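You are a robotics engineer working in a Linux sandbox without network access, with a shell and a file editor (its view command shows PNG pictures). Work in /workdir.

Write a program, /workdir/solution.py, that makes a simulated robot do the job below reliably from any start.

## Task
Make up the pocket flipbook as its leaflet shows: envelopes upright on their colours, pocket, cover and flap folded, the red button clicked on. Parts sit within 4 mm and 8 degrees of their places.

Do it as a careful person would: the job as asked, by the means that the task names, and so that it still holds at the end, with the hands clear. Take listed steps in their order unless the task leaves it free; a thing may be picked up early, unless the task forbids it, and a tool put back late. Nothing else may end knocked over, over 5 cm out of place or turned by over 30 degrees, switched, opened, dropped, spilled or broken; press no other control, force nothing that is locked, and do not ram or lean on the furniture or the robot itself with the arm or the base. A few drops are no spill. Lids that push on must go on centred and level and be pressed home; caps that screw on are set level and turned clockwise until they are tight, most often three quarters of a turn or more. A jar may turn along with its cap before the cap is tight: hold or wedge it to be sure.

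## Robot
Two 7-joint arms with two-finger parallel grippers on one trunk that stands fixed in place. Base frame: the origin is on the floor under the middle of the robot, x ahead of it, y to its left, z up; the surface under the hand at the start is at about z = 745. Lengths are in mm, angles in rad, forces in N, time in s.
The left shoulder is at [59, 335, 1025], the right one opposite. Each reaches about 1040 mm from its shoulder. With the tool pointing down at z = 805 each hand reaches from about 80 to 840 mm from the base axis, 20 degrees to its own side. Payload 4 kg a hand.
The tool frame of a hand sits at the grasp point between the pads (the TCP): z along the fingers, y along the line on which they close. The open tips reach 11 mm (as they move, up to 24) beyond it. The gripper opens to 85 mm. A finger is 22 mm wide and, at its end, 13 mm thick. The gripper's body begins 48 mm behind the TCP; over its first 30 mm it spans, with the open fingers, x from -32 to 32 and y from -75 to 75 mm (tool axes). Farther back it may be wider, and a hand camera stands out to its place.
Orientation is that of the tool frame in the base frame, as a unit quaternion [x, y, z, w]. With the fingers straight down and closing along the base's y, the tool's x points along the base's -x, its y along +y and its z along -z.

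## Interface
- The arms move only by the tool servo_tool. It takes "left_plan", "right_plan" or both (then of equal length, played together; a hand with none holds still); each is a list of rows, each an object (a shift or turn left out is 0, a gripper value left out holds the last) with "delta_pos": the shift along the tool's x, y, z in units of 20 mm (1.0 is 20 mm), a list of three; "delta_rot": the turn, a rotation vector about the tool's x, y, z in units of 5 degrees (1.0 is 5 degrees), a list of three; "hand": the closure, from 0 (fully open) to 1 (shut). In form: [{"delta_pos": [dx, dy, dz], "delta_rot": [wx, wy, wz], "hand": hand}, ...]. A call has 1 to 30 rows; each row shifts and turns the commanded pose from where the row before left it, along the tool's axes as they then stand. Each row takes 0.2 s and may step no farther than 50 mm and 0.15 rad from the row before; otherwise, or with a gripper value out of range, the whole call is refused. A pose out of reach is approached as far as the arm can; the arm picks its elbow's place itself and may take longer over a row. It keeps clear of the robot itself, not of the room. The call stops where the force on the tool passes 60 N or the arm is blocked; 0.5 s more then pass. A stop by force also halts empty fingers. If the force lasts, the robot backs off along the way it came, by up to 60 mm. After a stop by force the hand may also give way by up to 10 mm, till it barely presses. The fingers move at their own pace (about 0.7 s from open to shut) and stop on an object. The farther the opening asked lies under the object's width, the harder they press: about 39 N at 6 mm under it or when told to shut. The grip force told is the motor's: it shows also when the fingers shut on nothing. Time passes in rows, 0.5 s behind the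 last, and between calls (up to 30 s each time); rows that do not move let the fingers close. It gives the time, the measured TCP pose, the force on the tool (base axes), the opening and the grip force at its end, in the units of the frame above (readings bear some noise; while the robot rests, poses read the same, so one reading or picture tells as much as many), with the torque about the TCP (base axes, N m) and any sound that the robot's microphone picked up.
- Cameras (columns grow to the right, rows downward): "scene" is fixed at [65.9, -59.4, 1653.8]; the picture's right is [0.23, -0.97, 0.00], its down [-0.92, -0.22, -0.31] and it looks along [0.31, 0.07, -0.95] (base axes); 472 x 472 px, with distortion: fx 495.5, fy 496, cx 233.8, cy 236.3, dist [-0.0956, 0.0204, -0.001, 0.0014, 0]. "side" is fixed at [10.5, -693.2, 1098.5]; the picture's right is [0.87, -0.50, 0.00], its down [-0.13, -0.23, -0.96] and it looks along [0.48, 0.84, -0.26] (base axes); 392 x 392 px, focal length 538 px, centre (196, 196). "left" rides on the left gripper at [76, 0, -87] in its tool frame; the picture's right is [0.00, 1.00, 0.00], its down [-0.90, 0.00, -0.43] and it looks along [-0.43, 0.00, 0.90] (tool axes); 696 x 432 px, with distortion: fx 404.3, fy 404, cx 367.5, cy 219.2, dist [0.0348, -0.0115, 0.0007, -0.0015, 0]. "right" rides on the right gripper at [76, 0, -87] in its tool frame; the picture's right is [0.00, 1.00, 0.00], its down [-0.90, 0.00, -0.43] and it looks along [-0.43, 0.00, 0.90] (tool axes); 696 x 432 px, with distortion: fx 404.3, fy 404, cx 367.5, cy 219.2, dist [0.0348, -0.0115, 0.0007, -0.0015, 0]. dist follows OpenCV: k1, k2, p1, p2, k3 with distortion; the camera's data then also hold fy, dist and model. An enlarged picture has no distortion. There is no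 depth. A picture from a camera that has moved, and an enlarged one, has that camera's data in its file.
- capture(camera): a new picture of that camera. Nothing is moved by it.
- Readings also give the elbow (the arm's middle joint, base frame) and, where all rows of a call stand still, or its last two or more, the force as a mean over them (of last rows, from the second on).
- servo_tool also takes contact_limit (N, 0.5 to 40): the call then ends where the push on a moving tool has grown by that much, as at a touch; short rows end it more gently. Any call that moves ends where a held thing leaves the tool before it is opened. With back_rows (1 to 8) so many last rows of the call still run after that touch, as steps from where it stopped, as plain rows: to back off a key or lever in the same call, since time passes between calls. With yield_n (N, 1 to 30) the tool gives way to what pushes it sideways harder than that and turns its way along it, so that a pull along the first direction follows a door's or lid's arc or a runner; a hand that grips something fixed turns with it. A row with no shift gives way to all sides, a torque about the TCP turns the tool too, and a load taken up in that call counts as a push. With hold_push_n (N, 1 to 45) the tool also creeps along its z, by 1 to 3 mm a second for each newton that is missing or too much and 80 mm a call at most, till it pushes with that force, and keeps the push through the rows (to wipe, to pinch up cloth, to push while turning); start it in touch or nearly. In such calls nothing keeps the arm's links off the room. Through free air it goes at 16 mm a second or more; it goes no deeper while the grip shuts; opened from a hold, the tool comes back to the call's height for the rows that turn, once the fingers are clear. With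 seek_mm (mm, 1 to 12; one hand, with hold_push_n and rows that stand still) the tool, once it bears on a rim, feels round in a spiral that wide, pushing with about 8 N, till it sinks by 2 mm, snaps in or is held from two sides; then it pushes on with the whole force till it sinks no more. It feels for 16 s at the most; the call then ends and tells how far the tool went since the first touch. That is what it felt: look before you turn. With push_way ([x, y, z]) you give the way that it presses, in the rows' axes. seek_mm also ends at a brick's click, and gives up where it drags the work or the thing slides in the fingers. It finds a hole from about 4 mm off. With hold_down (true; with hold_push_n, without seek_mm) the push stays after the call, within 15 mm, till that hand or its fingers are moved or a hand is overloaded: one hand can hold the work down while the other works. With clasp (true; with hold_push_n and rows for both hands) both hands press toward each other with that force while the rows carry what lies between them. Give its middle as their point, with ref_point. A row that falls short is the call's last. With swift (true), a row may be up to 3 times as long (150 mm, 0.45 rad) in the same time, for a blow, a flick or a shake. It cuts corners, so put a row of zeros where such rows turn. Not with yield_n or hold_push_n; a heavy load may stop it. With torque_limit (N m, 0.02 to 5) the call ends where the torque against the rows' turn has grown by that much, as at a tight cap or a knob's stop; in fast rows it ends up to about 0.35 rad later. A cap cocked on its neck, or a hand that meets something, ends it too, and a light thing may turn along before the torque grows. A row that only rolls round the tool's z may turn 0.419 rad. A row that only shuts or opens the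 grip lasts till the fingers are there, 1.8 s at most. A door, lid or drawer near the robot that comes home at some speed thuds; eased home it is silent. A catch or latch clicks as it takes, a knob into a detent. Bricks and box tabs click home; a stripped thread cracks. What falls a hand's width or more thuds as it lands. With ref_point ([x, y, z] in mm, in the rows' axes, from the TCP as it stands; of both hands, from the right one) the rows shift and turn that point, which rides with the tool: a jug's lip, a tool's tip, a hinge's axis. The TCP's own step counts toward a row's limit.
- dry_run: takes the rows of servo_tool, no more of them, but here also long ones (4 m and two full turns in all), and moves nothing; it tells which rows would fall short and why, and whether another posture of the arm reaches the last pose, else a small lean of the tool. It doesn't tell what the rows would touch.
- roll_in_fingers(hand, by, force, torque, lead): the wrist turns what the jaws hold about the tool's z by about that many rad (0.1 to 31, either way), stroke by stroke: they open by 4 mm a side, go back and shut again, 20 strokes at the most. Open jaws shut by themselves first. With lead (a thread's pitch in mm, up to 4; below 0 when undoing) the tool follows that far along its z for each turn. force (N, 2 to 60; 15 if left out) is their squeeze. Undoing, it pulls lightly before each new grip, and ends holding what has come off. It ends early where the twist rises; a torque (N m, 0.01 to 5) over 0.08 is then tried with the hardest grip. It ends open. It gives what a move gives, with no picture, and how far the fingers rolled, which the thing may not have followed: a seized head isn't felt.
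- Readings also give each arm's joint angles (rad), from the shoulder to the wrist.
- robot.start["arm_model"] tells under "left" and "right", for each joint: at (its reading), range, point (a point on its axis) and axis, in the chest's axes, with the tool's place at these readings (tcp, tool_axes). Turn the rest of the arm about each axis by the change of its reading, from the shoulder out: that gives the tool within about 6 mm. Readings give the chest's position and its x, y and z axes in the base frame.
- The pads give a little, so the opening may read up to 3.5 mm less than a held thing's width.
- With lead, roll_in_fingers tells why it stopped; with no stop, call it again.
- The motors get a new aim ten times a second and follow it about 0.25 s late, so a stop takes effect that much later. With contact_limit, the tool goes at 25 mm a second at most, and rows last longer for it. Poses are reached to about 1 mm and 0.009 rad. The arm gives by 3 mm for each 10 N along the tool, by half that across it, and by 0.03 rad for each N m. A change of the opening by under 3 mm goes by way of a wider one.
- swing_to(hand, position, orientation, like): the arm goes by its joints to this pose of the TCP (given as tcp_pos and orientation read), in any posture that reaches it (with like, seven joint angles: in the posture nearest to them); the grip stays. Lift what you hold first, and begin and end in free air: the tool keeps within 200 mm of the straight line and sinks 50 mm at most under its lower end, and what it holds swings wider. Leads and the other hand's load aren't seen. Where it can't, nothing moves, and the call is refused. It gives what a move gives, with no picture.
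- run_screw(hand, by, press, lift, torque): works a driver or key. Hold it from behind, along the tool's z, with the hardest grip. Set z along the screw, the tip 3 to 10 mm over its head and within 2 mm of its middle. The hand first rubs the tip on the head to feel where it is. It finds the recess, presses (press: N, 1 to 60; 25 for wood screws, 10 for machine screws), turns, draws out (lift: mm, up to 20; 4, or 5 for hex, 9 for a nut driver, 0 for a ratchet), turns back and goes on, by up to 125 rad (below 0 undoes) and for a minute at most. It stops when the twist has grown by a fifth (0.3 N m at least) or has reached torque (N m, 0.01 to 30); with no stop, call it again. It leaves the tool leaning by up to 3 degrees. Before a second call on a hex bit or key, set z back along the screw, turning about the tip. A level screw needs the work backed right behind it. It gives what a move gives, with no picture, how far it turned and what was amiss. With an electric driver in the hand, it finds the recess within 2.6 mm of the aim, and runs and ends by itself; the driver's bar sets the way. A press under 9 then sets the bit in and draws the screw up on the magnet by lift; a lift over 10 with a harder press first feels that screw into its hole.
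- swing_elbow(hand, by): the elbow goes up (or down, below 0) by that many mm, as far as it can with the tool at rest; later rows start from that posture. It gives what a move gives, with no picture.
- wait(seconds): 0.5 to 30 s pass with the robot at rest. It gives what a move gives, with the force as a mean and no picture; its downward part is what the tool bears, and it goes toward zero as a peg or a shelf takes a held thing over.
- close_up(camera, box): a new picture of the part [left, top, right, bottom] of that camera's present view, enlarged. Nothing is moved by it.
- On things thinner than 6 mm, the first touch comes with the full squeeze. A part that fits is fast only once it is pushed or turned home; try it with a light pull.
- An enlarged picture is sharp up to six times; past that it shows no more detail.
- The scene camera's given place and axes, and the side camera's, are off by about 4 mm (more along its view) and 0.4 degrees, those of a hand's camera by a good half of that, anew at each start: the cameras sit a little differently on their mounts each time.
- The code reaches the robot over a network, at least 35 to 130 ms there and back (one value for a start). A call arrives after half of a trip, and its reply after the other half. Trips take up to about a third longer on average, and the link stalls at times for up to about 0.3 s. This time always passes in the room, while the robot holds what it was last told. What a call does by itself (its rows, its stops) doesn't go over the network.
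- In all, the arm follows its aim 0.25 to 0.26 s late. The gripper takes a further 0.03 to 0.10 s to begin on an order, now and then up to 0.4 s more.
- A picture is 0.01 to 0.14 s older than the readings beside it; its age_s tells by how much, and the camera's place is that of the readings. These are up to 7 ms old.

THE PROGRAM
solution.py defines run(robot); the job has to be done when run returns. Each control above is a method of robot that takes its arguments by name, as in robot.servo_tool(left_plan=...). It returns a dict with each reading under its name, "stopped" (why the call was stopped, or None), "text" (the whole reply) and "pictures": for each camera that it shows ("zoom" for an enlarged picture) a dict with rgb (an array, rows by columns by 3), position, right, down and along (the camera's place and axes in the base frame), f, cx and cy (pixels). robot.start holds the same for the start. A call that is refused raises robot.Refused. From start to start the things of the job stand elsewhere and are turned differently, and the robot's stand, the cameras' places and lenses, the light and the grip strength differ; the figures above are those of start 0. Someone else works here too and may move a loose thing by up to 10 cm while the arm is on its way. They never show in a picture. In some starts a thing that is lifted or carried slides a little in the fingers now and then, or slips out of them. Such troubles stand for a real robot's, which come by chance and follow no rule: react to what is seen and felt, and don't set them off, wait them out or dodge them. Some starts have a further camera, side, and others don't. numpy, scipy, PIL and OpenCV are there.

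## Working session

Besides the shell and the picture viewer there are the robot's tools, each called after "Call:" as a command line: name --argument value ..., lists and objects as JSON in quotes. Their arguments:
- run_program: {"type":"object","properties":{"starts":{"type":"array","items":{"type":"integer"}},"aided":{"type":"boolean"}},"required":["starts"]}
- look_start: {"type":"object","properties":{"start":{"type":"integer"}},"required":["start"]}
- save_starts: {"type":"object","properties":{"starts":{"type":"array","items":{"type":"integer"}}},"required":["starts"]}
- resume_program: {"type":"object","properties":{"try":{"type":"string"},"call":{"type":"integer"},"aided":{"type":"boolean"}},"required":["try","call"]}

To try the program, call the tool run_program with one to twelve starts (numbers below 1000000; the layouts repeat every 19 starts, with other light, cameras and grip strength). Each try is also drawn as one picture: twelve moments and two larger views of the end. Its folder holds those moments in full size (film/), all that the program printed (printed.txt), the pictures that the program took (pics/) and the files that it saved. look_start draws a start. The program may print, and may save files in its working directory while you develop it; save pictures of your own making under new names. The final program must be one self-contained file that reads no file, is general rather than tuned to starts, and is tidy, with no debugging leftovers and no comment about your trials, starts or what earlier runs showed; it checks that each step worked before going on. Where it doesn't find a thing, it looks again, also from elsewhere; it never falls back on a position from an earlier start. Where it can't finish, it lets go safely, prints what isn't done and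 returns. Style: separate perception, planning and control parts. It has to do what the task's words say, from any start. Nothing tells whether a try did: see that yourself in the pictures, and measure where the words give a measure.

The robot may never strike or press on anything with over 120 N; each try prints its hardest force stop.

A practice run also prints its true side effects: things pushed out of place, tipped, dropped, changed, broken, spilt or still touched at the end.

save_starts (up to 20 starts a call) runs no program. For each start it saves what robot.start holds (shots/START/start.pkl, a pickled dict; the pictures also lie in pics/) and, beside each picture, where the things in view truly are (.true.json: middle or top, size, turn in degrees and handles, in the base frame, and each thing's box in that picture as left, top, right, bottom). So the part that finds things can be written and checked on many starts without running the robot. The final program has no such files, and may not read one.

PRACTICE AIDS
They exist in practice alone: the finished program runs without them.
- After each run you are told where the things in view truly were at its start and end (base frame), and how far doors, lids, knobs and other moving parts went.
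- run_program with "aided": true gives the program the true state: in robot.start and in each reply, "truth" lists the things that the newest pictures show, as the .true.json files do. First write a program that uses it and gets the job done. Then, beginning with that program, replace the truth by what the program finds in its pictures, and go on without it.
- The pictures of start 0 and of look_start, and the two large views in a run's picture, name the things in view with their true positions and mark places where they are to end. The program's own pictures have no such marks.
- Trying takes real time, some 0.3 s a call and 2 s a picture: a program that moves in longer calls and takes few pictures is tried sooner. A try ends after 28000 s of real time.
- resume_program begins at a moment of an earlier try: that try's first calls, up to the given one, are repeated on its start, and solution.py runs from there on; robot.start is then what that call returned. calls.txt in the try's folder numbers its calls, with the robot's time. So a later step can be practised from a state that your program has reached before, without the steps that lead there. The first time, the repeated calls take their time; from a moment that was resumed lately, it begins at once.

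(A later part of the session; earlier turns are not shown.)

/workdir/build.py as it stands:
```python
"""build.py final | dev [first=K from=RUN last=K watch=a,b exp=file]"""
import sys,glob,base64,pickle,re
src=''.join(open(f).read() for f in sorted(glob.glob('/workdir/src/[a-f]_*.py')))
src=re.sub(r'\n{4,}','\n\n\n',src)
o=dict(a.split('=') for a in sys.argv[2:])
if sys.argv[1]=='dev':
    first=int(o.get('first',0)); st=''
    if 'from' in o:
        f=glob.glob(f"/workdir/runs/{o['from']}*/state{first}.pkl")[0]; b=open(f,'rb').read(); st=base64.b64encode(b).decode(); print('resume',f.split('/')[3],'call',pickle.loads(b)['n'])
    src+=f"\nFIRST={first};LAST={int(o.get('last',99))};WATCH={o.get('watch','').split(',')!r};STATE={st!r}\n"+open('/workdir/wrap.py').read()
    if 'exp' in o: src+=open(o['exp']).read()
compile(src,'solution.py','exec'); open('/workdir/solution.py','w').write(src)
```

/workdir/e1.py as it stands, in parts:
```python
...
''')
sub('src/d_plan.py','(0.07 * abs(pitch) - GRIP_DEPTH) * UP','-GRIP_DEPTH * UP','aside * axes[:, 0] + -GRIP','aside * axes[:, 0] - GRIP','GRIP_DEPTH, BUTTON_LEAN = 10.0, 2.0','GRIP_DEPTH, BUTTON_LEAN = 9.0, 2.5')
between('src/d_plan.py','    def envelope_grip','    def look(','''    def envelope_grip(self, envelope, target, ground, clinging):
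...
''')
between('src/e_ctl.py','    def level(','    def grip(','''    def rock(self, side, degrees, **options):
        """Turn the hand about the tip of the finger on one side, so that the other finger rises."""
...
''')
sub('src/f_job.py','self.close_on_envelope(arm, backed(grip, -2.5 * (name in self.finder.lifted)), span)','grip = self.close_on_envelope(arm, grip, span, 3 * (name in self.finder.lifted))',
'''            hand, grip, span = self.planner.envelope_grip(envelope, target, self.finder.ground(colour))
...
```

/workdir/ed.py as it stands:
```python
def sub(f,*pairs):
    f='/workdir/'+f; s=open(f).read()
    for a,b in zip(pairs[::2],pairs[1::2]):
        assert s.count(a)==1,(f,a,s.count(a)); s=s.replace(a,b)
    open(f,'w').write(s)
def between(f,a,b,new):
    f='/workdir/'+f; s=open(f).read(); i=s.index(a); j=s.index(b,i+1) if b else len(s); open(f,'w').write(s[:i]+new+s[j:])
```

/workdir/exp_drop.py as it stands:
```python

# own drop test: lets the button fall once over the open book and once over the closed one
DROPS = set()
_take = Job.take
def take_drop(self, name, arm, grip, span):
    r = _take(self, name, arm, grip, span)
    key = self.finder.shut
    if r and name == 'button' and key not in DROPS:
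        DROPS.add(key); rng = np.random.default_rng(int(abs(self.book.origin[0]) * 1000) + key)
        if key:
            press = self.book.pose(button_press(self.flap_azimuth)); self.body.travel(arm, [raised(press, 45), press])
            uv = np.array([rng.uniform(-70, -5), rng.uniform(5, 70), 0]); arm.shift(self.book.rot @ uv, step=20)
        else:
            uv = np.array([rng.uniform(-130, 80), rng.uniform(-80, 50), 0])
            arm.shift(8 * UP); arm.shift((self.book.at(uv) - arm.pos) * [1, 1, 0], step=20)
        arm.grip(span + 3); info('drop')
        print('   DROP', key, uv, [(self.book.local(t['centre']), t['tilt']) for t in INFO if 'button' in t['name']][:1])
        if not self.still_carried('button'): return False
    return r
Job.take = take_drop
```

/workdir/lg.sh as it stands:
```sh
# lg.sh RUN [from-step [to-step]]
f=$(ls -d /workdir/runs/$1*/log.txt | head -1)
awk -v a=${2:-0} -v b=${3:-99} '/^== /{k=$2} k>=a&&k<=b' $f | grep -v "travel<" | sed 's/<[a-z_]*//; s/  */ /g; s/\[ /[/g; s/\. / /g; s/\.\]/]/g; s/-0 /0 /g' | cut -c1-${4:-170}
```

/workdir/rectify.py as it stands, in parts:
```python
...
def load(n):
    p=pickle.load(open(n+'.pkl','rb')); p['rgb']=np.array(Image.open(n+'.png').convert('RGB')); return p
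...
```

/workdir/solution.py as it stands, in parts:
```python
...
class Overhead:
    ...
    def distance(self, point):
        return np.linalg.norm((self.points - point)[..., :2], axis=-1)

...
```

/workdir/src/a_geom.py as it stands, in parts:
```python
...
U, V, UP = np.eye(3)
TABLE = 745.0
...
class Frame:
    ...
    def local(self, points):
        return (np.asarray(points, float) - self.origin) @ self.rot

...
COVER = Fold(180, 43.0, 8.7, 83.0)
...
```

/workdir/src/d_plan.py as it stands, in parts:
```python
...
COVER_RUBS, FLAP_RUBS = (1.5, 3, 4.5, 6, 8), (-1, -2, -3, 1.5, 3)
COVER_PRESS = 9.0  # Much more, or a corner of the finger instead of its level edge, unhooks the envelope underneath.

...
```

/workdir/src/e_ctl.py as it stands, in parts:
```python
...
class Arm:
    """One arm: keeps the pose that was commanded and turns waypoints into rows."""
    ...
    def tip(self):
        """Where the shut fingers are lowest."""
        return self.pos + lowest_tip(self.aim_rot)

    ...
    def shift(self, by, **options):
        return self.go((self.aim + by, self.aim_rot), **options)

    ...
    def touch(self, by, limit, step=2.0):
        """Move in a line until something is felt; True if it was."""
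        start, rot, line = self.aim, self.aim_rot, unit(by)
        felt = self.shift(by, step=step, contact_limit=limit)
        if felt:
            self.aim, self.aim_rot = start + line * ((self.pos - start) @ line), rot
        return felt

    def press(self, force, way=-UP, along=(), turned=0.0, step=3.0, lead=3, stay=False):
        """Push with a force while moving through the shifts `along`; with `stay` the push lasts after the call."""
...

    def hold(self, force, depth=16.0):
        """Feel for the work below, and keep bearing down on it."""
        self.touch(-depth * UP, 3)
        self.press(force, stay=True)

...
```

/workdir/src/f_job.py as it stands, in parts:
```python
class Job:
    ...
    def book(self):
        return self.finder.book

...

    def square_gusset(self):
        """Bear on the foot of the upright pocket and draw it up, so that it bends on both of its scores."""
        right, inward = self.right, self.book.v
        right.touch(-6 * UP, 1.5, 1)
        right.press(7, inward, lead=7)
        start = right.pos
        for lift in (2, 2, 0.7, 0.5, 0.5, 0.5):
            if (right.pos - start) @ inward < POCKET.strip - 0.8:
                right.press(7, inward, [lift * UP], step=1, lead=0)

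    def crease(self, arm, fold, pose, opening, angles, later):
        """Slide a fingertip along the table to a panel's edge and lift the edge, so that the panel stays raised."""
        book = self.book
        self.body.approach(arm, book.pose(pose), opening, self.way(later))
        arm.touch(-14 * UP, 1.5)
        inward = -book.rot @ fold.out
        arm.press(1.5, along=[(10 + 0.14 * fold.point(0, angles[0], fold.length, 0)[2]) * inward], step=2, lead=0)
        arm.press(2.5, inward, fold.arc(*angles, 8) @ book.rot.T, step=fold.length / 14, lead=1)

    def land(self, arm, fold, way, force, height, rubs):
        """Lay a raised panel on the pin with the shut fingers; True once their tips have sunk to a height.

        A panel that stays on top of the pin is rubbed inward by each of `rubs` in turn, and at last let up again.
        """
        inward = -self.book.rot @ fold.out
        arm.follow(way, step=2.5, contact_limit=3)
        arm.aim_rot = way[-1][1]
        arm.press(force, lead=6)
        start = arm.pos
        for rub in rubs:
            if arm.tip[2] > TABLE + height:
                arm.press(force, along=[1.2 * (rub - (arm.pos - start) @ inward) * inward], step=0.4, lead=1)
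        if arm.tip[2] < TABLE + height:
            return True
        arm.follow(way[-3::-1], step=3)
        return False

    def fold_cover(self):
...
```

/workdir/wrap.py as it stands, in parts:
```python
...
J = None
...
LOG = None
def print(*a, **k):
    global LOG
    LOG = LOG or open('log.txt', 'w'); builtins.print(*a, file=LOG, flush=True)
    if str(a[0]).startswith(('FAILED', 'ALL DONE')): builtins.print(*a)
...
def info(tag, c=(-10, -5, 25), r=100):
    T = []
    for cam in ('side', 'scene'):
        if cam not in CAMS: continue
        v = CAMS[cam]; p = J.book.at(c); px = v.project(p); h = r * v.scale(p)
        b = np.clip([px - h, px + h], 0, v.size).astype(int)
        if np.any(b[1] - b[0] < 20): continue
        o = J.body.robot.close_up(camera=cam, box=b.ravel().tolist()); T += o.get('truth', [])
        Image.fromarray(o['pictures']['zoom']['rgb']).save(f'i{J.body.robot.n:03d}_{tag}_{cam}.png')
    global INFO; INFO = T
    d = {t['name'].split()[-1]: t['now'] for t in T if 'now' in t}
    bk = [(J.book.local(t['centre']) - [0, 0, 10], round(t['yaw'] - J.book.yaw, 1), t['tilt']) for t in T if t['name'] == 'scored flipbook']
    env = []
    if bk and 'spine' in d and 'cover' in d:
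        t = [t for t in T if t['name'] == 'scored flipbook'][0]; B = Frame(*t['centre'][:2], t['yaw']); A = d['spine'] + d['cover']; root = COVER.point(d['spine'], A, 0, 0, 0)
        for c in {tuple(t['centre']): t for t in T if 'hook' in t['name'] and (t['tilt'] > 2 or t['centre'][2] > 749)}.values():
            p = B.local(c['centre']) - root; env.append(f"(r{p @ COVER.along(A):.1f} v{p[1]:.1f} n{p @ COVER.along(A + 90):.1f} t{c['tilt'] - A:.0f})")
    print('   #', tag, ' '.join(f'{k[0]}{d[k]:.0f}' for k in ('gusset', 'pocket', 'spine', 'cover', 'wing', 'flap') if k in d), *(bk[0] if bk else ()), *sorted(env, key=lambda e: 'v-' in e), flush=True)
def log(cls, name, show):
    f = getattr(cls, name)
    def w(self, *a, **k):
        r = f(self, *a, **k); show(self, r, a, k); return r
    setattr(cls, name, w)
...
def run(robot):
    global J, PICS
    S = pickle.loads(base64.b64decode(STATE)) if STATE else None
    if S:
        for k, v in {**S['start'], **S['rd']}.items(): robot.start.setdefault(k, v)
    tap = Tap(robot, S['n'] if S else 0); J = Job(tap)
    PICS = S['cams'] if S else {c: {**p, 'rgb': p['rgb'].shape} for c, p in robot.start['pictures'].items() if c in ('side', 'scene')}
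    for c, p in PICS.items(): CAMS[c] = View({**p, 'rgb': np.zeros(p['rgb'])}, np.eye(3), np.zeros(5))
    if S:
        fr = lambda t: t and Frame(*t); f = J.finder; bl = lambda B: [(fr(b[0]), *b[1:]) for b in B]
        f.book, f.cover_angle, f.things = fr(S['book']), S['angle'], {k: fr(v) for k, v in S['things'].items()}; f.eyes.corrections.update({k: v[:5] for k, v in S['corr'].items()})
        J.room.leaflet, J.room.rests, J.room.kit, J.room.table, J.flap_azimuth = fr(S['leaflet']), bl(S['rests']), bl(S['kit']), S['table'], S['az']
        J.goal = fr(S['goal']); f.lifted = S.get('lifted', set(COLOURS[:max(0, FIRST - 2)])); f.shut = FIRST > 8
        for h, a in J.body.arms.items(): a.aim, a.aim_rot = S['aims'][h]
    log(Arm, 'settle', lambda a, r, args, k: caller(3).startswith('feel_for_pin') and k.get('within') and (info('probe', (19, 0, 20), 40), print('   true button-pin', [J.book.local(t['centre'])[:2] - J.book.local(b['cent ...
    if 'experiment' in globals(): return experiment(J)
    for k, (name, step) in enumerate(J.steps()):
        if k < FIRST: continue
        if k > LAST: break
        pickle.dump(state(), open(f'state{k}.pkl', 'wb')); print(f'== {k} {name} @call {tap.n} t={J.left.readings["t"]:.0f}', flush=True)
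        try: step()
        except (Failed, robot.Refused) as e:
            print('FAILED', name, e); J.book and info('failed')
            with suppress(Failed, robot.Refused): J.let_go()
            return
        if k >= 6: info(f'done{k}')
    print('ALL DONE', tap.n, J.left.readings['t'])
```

```bash
cd /workdir && sh lg.sh 079_start112 9 9 | cut -c1-170 | head -50; for f in runs/07[4-9]*/log.txt; do echo $(echo $f | cut -d/ -f2) $(grep -h "# done[6789] " $f | sed 's/\[.*//; s/#//'); done
```

```text
== 9 the button @call 268 t=468
 273 see button True (539.8,46.0,0.0,h0) err [0.2 0 ] 156.0 z4 t0
 278 close_on_button l grip [-85.9 83.4 5.3] F [-1 0 -0] w17.8/34
 283 take_drop l grip [7.3 59.3 62.6] F [0 0 0] w20.5/0
 # drop g68 p111 s81 c99 w98 f83 [1.5 -0.5 -1 ] -1.6 0 (r39.9 v31.9 n2.0 t-0) (r40.9 v-29.9 n2.0 t-0)
 DROP True [-11.6 59.9 0 ] [(array([5.4, 90.9, 6 ]), 180)]
 288 see button True (524.6,-44.6,0.0,h0) err [1.4 -0.4] 60.0 z4 t180
 290 see button True (524.5,-44.4,0.0,h0) err [1.5 -0.6] 60.0 z4 t180
 297 close_on_button l grip [5 89.5 5.1] F [-1 0 -0] w17.0/34
 find_pin [19.9 -1.2 17.9] [('ipbook', array([1.5, -0.5, 9 ])), ('button', array([18.8, 0.6, 43 ]))]
 measure_button [19 -1.5 37.6] [('ipbook', array([1.5, -0.5, 9 ])), ('button', array([18.8, 0.6, 43 ]))]
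 # probe g68 p111 s81 c99 w98 f83 [1.5 -0.5 -1 ] -1.6 0 (r39.9 v31.9 n2.0 t-0) (r41.0 v-29.9 n2.0 t-0)
 true button-pin [array([-0.8, 1.3])]
 309 feel_for_pin l touch True [20.1 0.8 24 ] F [0 0 1] w17.0/34
 # probe g68 p111 s81 c99 w98 f83 [1.5 -0.5 -1 ] -1.6 0 (r39.9 v31.9 n2.0 t-0) (r41.0 v-29.9 n2.0 t-0)
 true button-pin [array([-2.5, 3.9])]
 317 feel_for_pin l touch True [17.9 2.6 24.1] F [0 -1 1] w17.0/34
 # probe g68 p111 s81 c99 w98 f83 [1.5 -0.5 -1 ] -1.6 0 (r39.9 v31.9 n2.0 t-0) (r41.0 v-29.9 n2.0 t-0)
 true button-pin [array([-3 , 1.8])]
 325 feel_for_pin l touch True [17.9 0.5 23.9] F [1 -1 1] w17.0/34
 # probe g68 p111 s81 c99 w98 f83 [1.5 -0.5 -1 ] -1.6 0 (r39.9 v31.9 n1.9 t-0) (r41.0 v-29.9 n1.9 t-0)
 true button-pin [array([-1.3, -0.9])]
 330 feel_for_pin l touch True [19.2 -1.5 24.1] F [-1 0 1] w17.0/34
 # probe g68 p111 s81 c99 w98 f83 [1.5 -0.5 -1 ] -1.6 0 (r39.9 v31.9 n2.0 t-0) (r41.0 v-29.9 n2.0 t-0)
 true button-pin [array([0.6, -0.4])]
 338 feel_for_pin l touch True [21.8 -0.8 23.8] F [1 0 -0] w17.0/34
 # probe g68 p111 s81 c99 w98 f83 [1.5 -0.5 -1 ] -1.6 0 (r39.9 v31.9 n2.0 t-0) (r41.0 v-29.9 n2.0 t-0)
 true button-pin [array([1.1, 1.7])]
 343 feel_for_pin l touch True [22 0.9 23.8] F [0 1 0] w17.0/34
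 # probe g68 p111 s81 c99 w98 f83 [1.5 -0.5 -1 ] -1.6 0 (r39.9 v31.9 n2.0 t-0) (r41.0 v-29.9 n2.0 t-0)
 true button-pin [array([-1 , 2.2])]
 351 feel_for_pin l touch True [20.4 1.8 23.8] F [0 0 1] w17.0/34
 # probe g68 p111 s81 c99 w98 f83 [1.5 -0.5 -1 ] -1.6 0 (r39.9 v31.9 n2.0 t-0) (r41.0 v-29.9 n2.0 t-0)
 true button-pin [array([-5.6, 4.2])]
 359 feel_for_pin l touch True [15.9 3 24.2] F [0 -1 0] w17.0/33
 # probe g68 p111 s81 c99 w98 f83 [1.5 -0.5 -1 ] -1.6 0 (r39.9 v31.9 n2.0 t-0) (r41.0 v-29.9 n2.0 t-0)
 true button-pin [array([-4.5, -0.6])]
 367 feel_for_pin l touch True [16.7 -1.7 24 ] F [1 1 1] w17.0/34
 # probe g68 p111 s81 c99 w98 f83 [1.5 -0.5 -1 ] -1.6 0 (r39.9 v31.9 n2.0 t-0) (r41.0 v-29.9 n2.0 t-0)
 true button-pin [array([-0.1, -1.7])]
 375 feel_for_pin l touch True [20.7 -3 24.1] F [0 1 1] w17.0/34
 # probe g68 p111 s81 c99 w98 f83 [1.5 -0.5 -1 ] -1.6 0 (r39.9 v31.9 n1.9 t-0) (r41.0 v-29.9 n1.9 t-0)
 true button-pin [array([2.8, -1 ])]
 383 feel_for_pin l touch True [23.9 -2.2 24.2] F [0 0 1] w17.0/34
 # probe g68 p111 s81 c99 w98 f83 [1.5 -0.5 -1 ] -1.6 0 (r39.9 v31.9 n2.0 t-0) (r41.0 v-29.9 n1.9 t-0)
 true button-pin [array([2.9, 3.2])]
 389 feel_for_pin l touch True [23.7 2.4 23.9] F [-1 0 0] w17.0/34
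 # probe g68 p111 s81 c99 w98 f83 [1.5 -0.5 -1 ] -1.6 0 (r39.9 v31.9 n2.0 t-0) (r41.0 v-29.9 n1.9 t-0)
 true button-pin [array([-0.8, 5.4])]
 397 feel_for_pin l touch True [20.3 4.2 24 ] F [1 0 1] w17.0/33
074_start84 done8 g81 p99 s88 c92 w98 f83
075_start82 done7 g102 p77 s85 c95 w0 f-0 done8 g102 p77 s85 c95 w98 f83
076_start87 done6 g84 p97 s0 c4 w1 f22 done7 g82 p98 s100 c80 w0 f-0 done8 g82 p98 s100 c81 w94 f87 done9 g82 p98 s99 c81 w96 f85
076_start88 done6 g77 p104 s0 c4 w0 f22 done7 g73 p107 s99 c81 w0 f-0 done8 g73 p107 s100 c81 w92 f89 done9 g73 p107 s100 c80 w92 f89
076_start89 done6 g68 p112 s0 c4 w1 f22 done7 g60 p119 s100 c80 w0 f-0
076_start90 done6 g89 p93 s0 c4 w0 f22 done7 g60 p116 s143 c22 w0 f-0
076_start91 done6 g70 p111 s0 c4 w0 f22 done7 g60 p115 s100 c78 w0 f-0 done8 g62 p117 s100 c80 w87 f94 done9 g62 p117 s100 c80 w87 f94
076_start92 done6 g86 p95 s0 c4 w0 f22 done7 g83 p96 s100 c80 w0 f-0 done8 g84 p96 s99 c81 w96 f86 done9 g84 p96 s97 c84 w98 f83
076_start93 done6 g80 p101 s0 c4 w1 f22 done7 g63 p117 s144 c22 w-0 f0
076_start94 done6 g95 p86 s0 c4 w0 f22
076_start95 done6 g98 p83 s0 c4 w1 f22
076_start96 done6 g79 p102 s0 c4 w1 f22 done7 g75 p105 s100 c80 w0 f-0
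077_start89 done8 g57 p122 s99 c81 w95 f86
078_start100 done6 g81 p100 s0 c4 w0 f22 done7 g76 p103 s81 c99 w0 f-0 done8 g76 p103 s80 c100 w98 f83 done9 g76 p103 s80 c100 w98 f83
078_start104 done6 g87 p94 s0 c4 w0 f22 done7 g84 p96 s81 c99 w0 f-0 done8 g84 p96 s80 c100 w98 f83 done9 g84 p96 s80 c100 w98 f83
078_start105
078_start106 done6 g85 p96 s0 c4 w1 f22 done7 g83 p96 s88 c92 w0 f-0 done8 g84 p96 s90 c91 w98 f83 done9 g84 p96 s90 c91 w98 f83
078_start107 done6 g82 p99 s0 c4 w0 f22 done7 g78 p102 s85 c95 w0 f-0 done8 g78 p102 s85 c95 w98 f83 done9 g78 p102 s85 c95 w98 f83
078_start108 done6 g78 p103 s0 c4 w1 f22 done7 g74 p106 s100 c80 w0 f-0 done8 g74 p106 s100 c81 w95 f86 done9 g74 p106 s98 c82 w96 f85
078_start109 done6 g87 p94 s0 c4 w0 f22 done7 g86 p94 s91 c89 w0 f-0 done8 g86 p94 s93 c87 w98 f83 done9 g86 p94 s93 c87 w98 f83
078_start97 done6 g82 p100 s0 c4 w1 f22 done7 g78 p102 s95 c85 w0 f-0 done8 g78 p102 s99 c81 w96 f85 done9 g78 p102 s96 c84 w98 f83
078_start98 done6 g93 p88 s0 c4 w0 f18 done7 g95 p84 s100 c80 w0 f-0 done8 g95 p84 s100 c81 w95 f86 done9 g95 p84 s98 c82 w97 f84
078_start99 done6 g76 p105 s0 c4 w0 f22 done7 g70 p109 s100 c80 w-0 f-0 done8 g70 p109 s99 c81 w96 f85 done9 g70 p109 s99 c82 w96 f85
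079_start111
079_start112 done6 g74 p106 s0 c4 w0 f22 done7 g68 p111 s83 c97 w0 f-0 done8 g68 p111 s82 c99 w98 f83
079_start116 done6 g80 p101 s0 c4 w0 f22 done7 g76 p103 s89 c91 w0 f-0 done8 g76 p103 s90 c90 w98 f83 done9 g76 p103 s90 c90 w98 f83
079_start117 done6 g87 p94 s0 c4 w0 f22 done7 g89 p91 s86 c94 w0 f-0 done8 g89 p91 s86 c94 w98 f83 done9 g89 p91 s86 c95 w98 f83
079_start124 done6 g92 p89 s0 c4 w1 f22 done7 g93 p86 s92 c89 w0 f-0 done8 g94 p86 s94 c86 w98 f83 done9 g94 p86 s94 c86 w98 f83
079_start125 done6 g89 p92 s0 c4 w0 f22 done7 g89 p90 s92 c88 w0 f-0 done8 g90 p90 s94 c86 w98 f83 done9 g90 p90 s94 c86 w98 f83
```

```bash
cd /workdir
python - <<'E'
from ed import *
between('src/f_job.py','    def square_gusset(','    def crease(','''    def square_gusset(self):
        """Bear on the foot of the upright pocket, and draw it up and in till the gusset under it stands upright."""
        def missing():
            return GUSSET_TRAVEL - (right.pos - self.left.pos - start) @ inward

        right, inward = self.right, self.book.v
        right.touch(-6 * UP, 1.5, 1)
        right.press(7, inward, lead=7)
        start = right.pos - self.left.pos
        for lift in (2, 1.5, 0.7, 0.5, 0.5):
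            if missing() > 3.5:
                right.press(7, inward, [lift * UP], step=1, lead=0)
        for _ in range(6):
            if missing() > 0.15:
                right.shift(min(0.8 * missing(), 1.5) * inward + 0.15 * missing() * UP, step=0.5)

''')
sub('src/f_job.py','''        start = arm.pos
        for rub in rubs:
            if arm.tip[2] > TABLE + height:
                arm.press(force, along=[1.2 * (rub - (arm.pos - start) @ inward) * inward], step=0.4, lead=1)
        if arm.tip[2] < TABLE + height:
            return True
''','''        start = arm.pos
        for rub in rubs:
            if arm.tip[2] > TABLE + height:
                arm.press(force, along=[1.2 * (rub - (arm.pos - start) @ inward) * inward], step=0.4, lead=1)
        if arm.tip[2] < TABLE + height:
            arm.rub(force, inward, 3.5 if fold is COVER else 0)
            arm.rub(force, inward, -1.7)
            return True
''')
sub('src/e_ctl.py','''    def hold(self''','''    def rub(self, force, way, distance):
        """Bear down and move along the work by a measured distance."""
        start = self.pos
        for _ in range(3):
            missing = distance - (self.pos - start) @ way
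            if missing * np.sign(distance) > 0.2:
                self.press(force, along=[missing * way], step=0.4, lead=1)

    def hold(self''')
sub('src/d_plan.py','COVER_PRESS = 9.0','GUSSET_TRAVEL = 5.1\nCOVER_PRESS = 9.0')
s=open('build.py').read()
s=s.replace('''        f=glob.glob(f"/workdir/runs/{o['from']}*/state{first}.pkl")[0]; b=open(f,'rb').read(); st=base64.b64encode(b).decode(); print('resume',f.split('/')[3],'call',pickle.loads(b)['n'])''',
'''        fs=[f for r in o['from'].split(',') for f in sorted(glob.glob(f"/workdir/runs/{r}*/state{first}.pkl"))]; S=[pickle.load(open(f,'rb')) for f in fs]
        st=base64.b64encode(pickle.dumps(S)).decode(); print('resume',[(f.split('/')[3],s['n']) for f,s in zip(fs,S)])''')
open('build.py','w').write(s)
sub('wrap.py','''    if S:
        for k, v in {**S['start']''','''    if S:
        S = min(S, key=lambda s: sum(np.linalg.norm(np.subtract(s['rd'][k], robot.start[k])) for k in ('left_tcp_pos', 'right_tcp_pos') if k in robot.start))
        for k, v in {**S['start']''',
"f'{k[0]}{d[k]:.0f}'","f'{k[0]}{d[k]:.0f}'")
E
cat > exp_fine.py <<'E'

import sys
FINE = ('square_gusset', 'rub', 'land')
_play = Arm.play
def play(self, rows, **k):
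    r = _play(self, rows, **k); f = sys._getframe(1); names = []
    while f: names.append(f.f_code.co_name); f = f.f_back
    hit = [n for n in names if n in FINE]
    if hit:
        o = J.left if self is J.right else J.right
        builtins.print('  FINE', hit[0], self.name[0], np.round(J.book.local(self.tip), 2).tolist(), 'other', np.round(J.book.local(o.pos)[:2], 2).tolist(), 'F', np.round(self.force @ J.book.rot, 1).tolist(), end=' ', file=LOG)
        info('fine', r=60)
    return r
Arm.play = play
E
cat > fine.sh <<'E'
for f in /workdir/runs/$1*/log.txt; do echo $f | cut -d/ -f4; grep -E "FINE ($2)|# done|FAILED" $f | sed 's/  */ /g; s/ (r.*//; s/, /,/g; s/ FINE//; s/# fine//'; done
E
python build.py dev exp=exp_fine.py
```

```text
(no output)
```

Call:
run_program --starts '[131,135,136,143]' --aided true

```text
start 131: the program ran to its end; ended at 582 s after 349 calls; force stops 0; side effects: none; picture: runs/080_start131/film.png
truly, at the start (base frame, mm): scored flipbook middle [437.0, -16.0, 755.0], turned -104.0 degrees; hook-backed envelope middle [440.0, 177.0, 759.0], turned -70.0 degrees; hook-backed envelope middle [452.0, -202.0, 759.0], turned -75.0 degrees; hook-backed envelope middle [535.0, -180.0, 759.0], turned -75.0 degrees; hook-backed envelope middle [360.0, 147.0, 759.0], turned -70.0 degrees; closure button middle [317.0, -11.0, 751.0], turned 150.0 degrees; scored flipbook cover middle [459.0, 75.0, 751.0], turned to 6.9 degrees (shut 90.0, open 0.0); snowy roof middle [472.0, 298.0, 775.0], turned -90.0 degrees; envelope rest middle [400.0, 162.0, 751.0], turned 20.0 degrees; scored flipbook spine middle [448.0, 31.0, 746.0], turned to -0.0 degrees (shut 90.0, open 0.0); pocket flipbook leaflet middle [710.0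, 7.0, 878.0], turned -88.0 degrees; window wall middle [569.0, 330.0, 780.0], turned -90.0 degrees; tall fir half middle [631.0, 310.0, 797.0], turned -90.0 degrees; envelope rest middle [493.0, -191.0, 751.0], turned 15.0 degrees; scored flipbook gusset middle [376.0, -1.0, 746.0], turned to -0.0 degrees (shut 90.0, open 0.0); battery tea light middle [370.0, 305.0, 763.0], turned -90.0 degrees
truly, at the end (base frame, mm): scored flipbook middle [436.0, -22.0, 755.0], turned -104.0 degrees; hook-backed envelope middle [466.0, -27.0, 753.0], turned 77.0 degrees; hook-backed envelope middle [407.0, -13.0, 753.0], turned 76.0 degrees; hook-backed envelope middle [468.0, -29.0, 748.0], turned -104.0 degrees; hook-backed envelope middle [407.0, -14.0, 748.0], turned -103.0 degrees; closure button middle [432.0, -40.0, 764.0], turned 107.0 degrees; village base middle [400.0, 530.0, 754.0], turned -90.0 degrees; battery tea light middle [370.0, 305.0, 763.0], turned -90.0 degrees; snowy roof middle [472.0, 298.0, 775.0], turned -90.0 degrees; door wall middle [569.0, 498.0, 796.0], turned -90.0 degrees; short fir half middle [569.0, 414.0, 785.0], turned -90.0 degrees; window wall middle [569.0, 330.0, 780.0], turned -90.0 degrees; window wall middle [569.0, 582.0, 790.0], turned -90.0 degrees; gable wall middle [631.0, 394.0, 806.0], turned -90.0 degrees; window wall middle [631.0, 478.0, 790.0], turned -90.0 degrees; envelope rest middle [400.0, 162.0, 751.0], turned 20.0 degrees
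truly, parts that move: scored flipbook cover turns from 90 (shut) to 0 (open) degrees: 6.9 at the start, 2.9 to 105.6 on the way, 88.9 at the end; scored flipbook spine turns from 90 (shut) to 0 (open) degrees: -0 at the start, -3.2 to 99.9 on the way, 90.9 at the end; scored flipbook gusset turns from 90 (shut) to 0 (open) degrees: -0 at the start, -0 to 106.6 on the way, 104 at the end; scored flipbook closure flap turns from 90 (shut) to 0 (open) degrees: 22 at the start, -0.2 to 86 on the way, 81.1 at the end; scored flipbook wing turns from 90 (shut) to 0 (open) degrees: -0 at the start, -2 to 98.8 on the way, 97.8 at the end; scored flipbook pocket turns from 90 (shut) to 0 (open) degrees: 20 at the start, 6.1 to 93 on the way, 74.7 at the end
ALL DONE 349 581.9

start 135: the program ran to its end; ended at 685 s after 372 calls; force stops 0; side effects: none; picture: runs/080_start135/film.png
truly, at the start (base frame, mm): scored flipbook middle [360.0, -34.0, 755.0], turned -102.0 degrees; hook-backed envelope middle [371.0, 179.0, 759.0], turned -90.0 degrees; hook-backed envelope middle [322.0, -186.0, 759.0], turned -90.0 degrees; hook-backed envelope middle [408.0, -186.0, 759.0], turned -90.0 degrees; hook-backed envelope middle [285.0, 180.0, 759.0], turned -90.0 degrees; closure button middle [268.0, -116.0, 751.0], turned 43.0 degrees; envelope rest middle [365.0, -186.0, 751.0], turned 0.0 degrees; snowy roof middle [372.0, 298.0, 775.0], turned -90.0 degrees; window wall middle [469.0, 330.0, 780.0], turned -90.0 degrees; tall fir half middle [531.0, 310.0, 797.0], turned -90.0 degrees; envelope rest middle [328.0, 179.0, 751.0], turned 0.0 degrees; pocket flipbook leaflet middle [570.0, -16.0, 878.0], turned -95.0 degrees; scored flipbook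 cover middle [379.0, 58.0, 751.0], turned to 6.9 degrees (shut 90.0, open 0.0); scored flipbook closure flap middle [345.0, -102.0, 752.0], turned to 22.0 degrees (shut 90.0, open 0.0); gable wall middle [531.0, 394.0, 806.0], turned -90.0 degrees; scored flipbook wing middle [350.0, -81.0, 746.0], turned to -0.0 degrees (shut 90.0, open 0.0)
truly, at the end (base frame, mm): scored flipbook middle [363.0, -39.0, 755.0], turned -97.0 degrees; hook-backed envelope middle [395.0, -42.0, 753.0], turned 83.0 degrees; hook-backed envelope middle [332.0, -34.0, 753.0], turned 83.0 degrees; hook-backed envelope middle [394.0, -42.0, 748.0], turned -96.0 degrees; hook-backed envelope middle [332.0, -36.0, 748.0], turned -96.0 degrees; closure button middle [360.0, -58.0, 764.0], turned 172.0 degrees; door wall middle [469.0, 498.0, 796.0], turned -90.0 degrees; short fir half middle [469.0, 414.0, 785.0], turned -90.0 degrees; snowy roof middle [372.0, 298.0, 775.0], turned -90.0 degrees; village base middle [300.0, 530.0, 754.0], turned -90.0 degrees; window wall middle [469.0, 330.0, 780.0], turned -90.0 degrees; gable wall middle [531.0, 394.0, 806.0], turned -90.0 degrees; battery tea light middle [270.0, 305.0, 763.0], turned -90.0 degrees; window wall middle [469.0, 582.0, 790.0], turned -90.0 degrees; window wall middle [531.0, 478.0, 790.0], turned -90.0 degrees; tall fir half middle [531.0, 310.0, 797.0], turned -90.0 degrees
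truly, parts that move: scored flipbook cover turns from 90 (shut) to 0 (open) degrees: 6.9 at the start, 2.8 to 100.9 on the way, 91.9 at the end; scored flipbook closure flap turns from 90 (shut) to 0 (open) degrees: 22 at the start, -0.2 to 84.6 on the way, 81.1 at the end; scored flipbook wing turns from 90 (shut) to 0 (open) degrees: -0 at the start, -2.1 to 104.6 on the way, 97.7 at the end; scored flipbook spine turns from 90 (shut) to 0 (open) degrees: -0 at the start, -3.2 to 99.9 on the way, 87.9 at the end; scored flipbook gusset turns from 90 (shut) to 0 (open) degrees: -0 at the start, -0 to 98.3 on the way, 96.7 at the end; scored flipbook pocket turns from 90 (shut) to 0 (open) degrees: 20 at the start, 7.3 to 95.6 on the way, 82.1 at the end
ALL DONE 372 684.8

start 136: the program ran to its end; ended at 677 s after 367 calls; force stops 0; side effects: none; picture: runs/080_start136/film.png
truly, at the start (base frame, mm): scored flipbook middle [452.0, -33.0, 755.0], turned -86.0 degrees; hook-backed envelope middle [480.0, 137.0, 759.0], turned -80.0 degrees; hook-backed envelope middle [407.0, -232.0, 759.0], turned -90.0 degrees; hook-backed envelope middle [493.0, -233.0, 759.0], turned -90.0 degrees; hook-backed envelope middle [395.0, 122.0, 759.0], turned -80.0 degrees; closure button middle [461.0, -135.0, 751.0], turned -157.0 degrees; envelope rest middle [450.0, -233.0, 751.0], turned 0.0 degrees; pocket flipbook leaflet middle [668.0, -84.0, 878.0], turned -90.0 degrees; scored flipbook closure flap middle [458.0, -103.0, 752.0], turned to 22.0 degrees (shut 90.0, open 0.0); snowy roof middle [472.0, 248.0, 775.0], turned -90.0 degrees; envelope rest middle [438.0, 130.0, 751.0], turned 10.0 degrees; scored flipbook cover middle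 [446.0, 60.0, 751.0], turned to 6.9 degrees (shut 90.0, open 0.0); scored flipbook wing middle [456.0, -82.0, 746.0], turned to -0.0 degrees (shut 90.0, open 0.0); scored flipbook spine middle [449.0, 14.0, 746.0], turned to -0.0 degrees (shut 90.0, open 0.0); battery tea light middle [370.0, 255.0, 763.0], turned -90.0 degrees; window wall middle [569.0, 280.0, 780.0], turned -90.0 degrees
truly, at the end (base frame, mm): scored flipbook middle [464.0, -67.0, 755.0], turned -85.0 degrees; hook-backed envelope middle [494.0, -62.0, 753.0], turned 95.0 degrees; hook-backed envelope middle [434.0, -68.0, 753.0], turned 95.0 degrees; hook-backed envelope middle [494.0, -63.0, 748.0], turned -85.0 degrees; hook-backed envelope middle [433.0, -70.0, 748.0], turned -86.0 degrees; closure button middle [466.0, -86.0, 764.0], turned 74.0 degrees; village base middle [400.0, 480.0, 754.0], turned -90.0 degrees; battery tea light middle [370.0, 255.0, 763.0], turned -90.0 degrees; door wall middle [569.0, 448.0, 796.0], turned -90.0 degrees; snowy roof middle [472.0, 248.0, 775.0], turned -90.0 degrees; short fir half middle [569.0, 364.0, 785.0], turned -90.0 degrees; window wall middle [569.0, 532.0, 790.0], turned -90.0 degrees; envelope rest middle [450.0, -233.0, 751.0], turned 0.0 degrees; window wall middle [569.0, 280.0, 780.0], turned -90.0 degrees; window wall middle [631.0, 428.0, 790.0], turned -90.0 degrees; gable wall middle [631.0, 344.0, 806.0], turned -90.0 degrees
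truly, parts that move: scored flipbook closure flap turns from 90 (shut) to 0 (open) degrees: 22 at the start, -0.2 to 83.9 on the way, 81.1 at the end; scored flipbook cover turns from 90 (shut) to 0 (open) degrees: 6.9 at the start, 2.8 to 104 on the way, 90 at the end; scored flipbook wing turns from 90 (shut) to 0 (open) degrees: -0 at the start, -5.3 to 103 on the way, 97.8 at the end; scored flipbook spine turns from 90 (shut) to 0 (open) degrees: -0 at the start, -3.1 to 99.9 on the way, 89.8 at the end; scored flipbook gusset turns from 90 (shut) to 0 (open) degrees: -0 at the start, -0 to 122.4 on the way, 115.4 at the end; scored flipbook pocket turns from 90 (shut) to 0 (open) degrees: 20 at the start, 1.9 to 94 on the way, 62.9 at the end
ALL DONE 367 676.8

start 143: the program ran to its end; ended at 606 s after 371 calls; force stops 0; side effects: none; picture: runs/080_start143/film.png
truly, at the start (base frame, mm): scored flipbook middle [428.0, 43.0, 755.0], turned -67.0 degrees; hook-backed envelope middle [527.0, 235.0, 759.0], turned -103.0 degrees; hook-backed envelope middle [409.0, -122.0, 759.0], turned -86.0 degrees; hook-backed envelope middle [495.0, -117.0, 759.0], turned -86.0 degrees; hook-backed envelope middle [443.0, 255.0, 759.0], turned -103.0 degrees; closure button middle [338.0, -78.0, 751.0], turned -162.0 degrees; envelope rest middle [452.0, -120.0, 751.0], turned 4.0 degrees; pocket flipbook leaflet middle [707.0, 24.0, 878.0], turned -95.0 degrees; scored flipbook closure flap middle [455.0, -22.0, 752.0], turned to 22.0 degrees (shut 90.0, open 0.0); snowy roof middle [472.0, 348.0, 775.0], turned -90.0 degrees; scored flipbook wing middle [447.0, -1.0, 746.0], turned to -0.0 degrees (shut 90.0, open 0.0); envelope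 rest middle [485.0, 245.0, 751.0], turned -13.0 degrees; window wall middle [569.0, 380.0, 780.0], turned -90.0 degrees; tall fir half middle [631.0, 360.0, 797.0], turned -90.0 degrees; scored flipbook pocket middle [360.0, 3.0, 751.0], turned to 20.0 degrees (shut 90.0, open 0.0); battery tea light middle [370.0, 355.0, 763.0], turned -90.0 degrees
truly, at the end (base frame, mm): scored flipbook middle [428.0, 36.0, 755.0], turned -68.0 degrees; hook-backed envelope middle [457.0, 51.0, 753.0], turned 112.0 degrees; hook-backed envelope middle [399.0, 25.0, 753.0], turned 112.0 degrees; hook-backed envelope middle [457.0, 49.0, 748.0], turned -67.0 degrees; hook-backed envelope middle [400.0, 24.0, 748.0], turned -67.0 degrees; closure button middle [435.0, 19.0, 764.0], turned -170.0 degrees; battery tea light middle [370.0, 355.0, 763.0], turned -90.0 degrees; snowy roof middle [472.0, 348.0, 775.0], turned -90.0 degrees; village base middle [400.0, 580.0, 754.0], turned -90.0 degrees; short fir half middle [569.0, 464.0, 785.0], turned -90.0 degrees; window wall middle [569.0, 380.0, 780.0], turned -90.0 degrees; door wall middle [569.0, 548.0, 796.0], turned -90.0 degrees; envelope rest middle [485.0, 245.0, 751.0], turned -13.0 degrees; gable wall middle [631.0, 444.0, 806.0], turned -90.0 degrees; window wall middle [569.0, 632.0, 790.0], turned -90.0 degrees; tall fir half middle [631.0, 360.0, 797.0], turned -90.0 degrees
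truly, parts that move: scored flipbook closure flap turns from 90 (shut) to 0 (open) degrees: 22 at the start, -0.1 to 85.8 on the way, 81.2 at the end; scored flipbook wing turns from 90 (shut) to 0 (open) degrees: -0 at the start, -2.2 to 98 on the way, 97.7 at the end; scored flipbook pocket turns from 90 (shut) to 0 (open) degrees: 20 at the start, 0.2 to 93.9 on the way, 61 at the end; scored flipbook spine turns from 90 (shut) to 0 (open) degrees: -0 at the start, -3.2 to 99.9 on the way, 92 at the end; scored flipbook cover turns from 90 (shut) to 0 (open) degrees: 6.9 at the start, 2.9 to 108.2 on the way, 87.7 at the end; scored flipbook gusset turns from 90 (shut) to 0 (open) degrees: -0 at the start, -0 to 122.6 on the way, 117.1 at the end
ALL DONE 371 605.9
```

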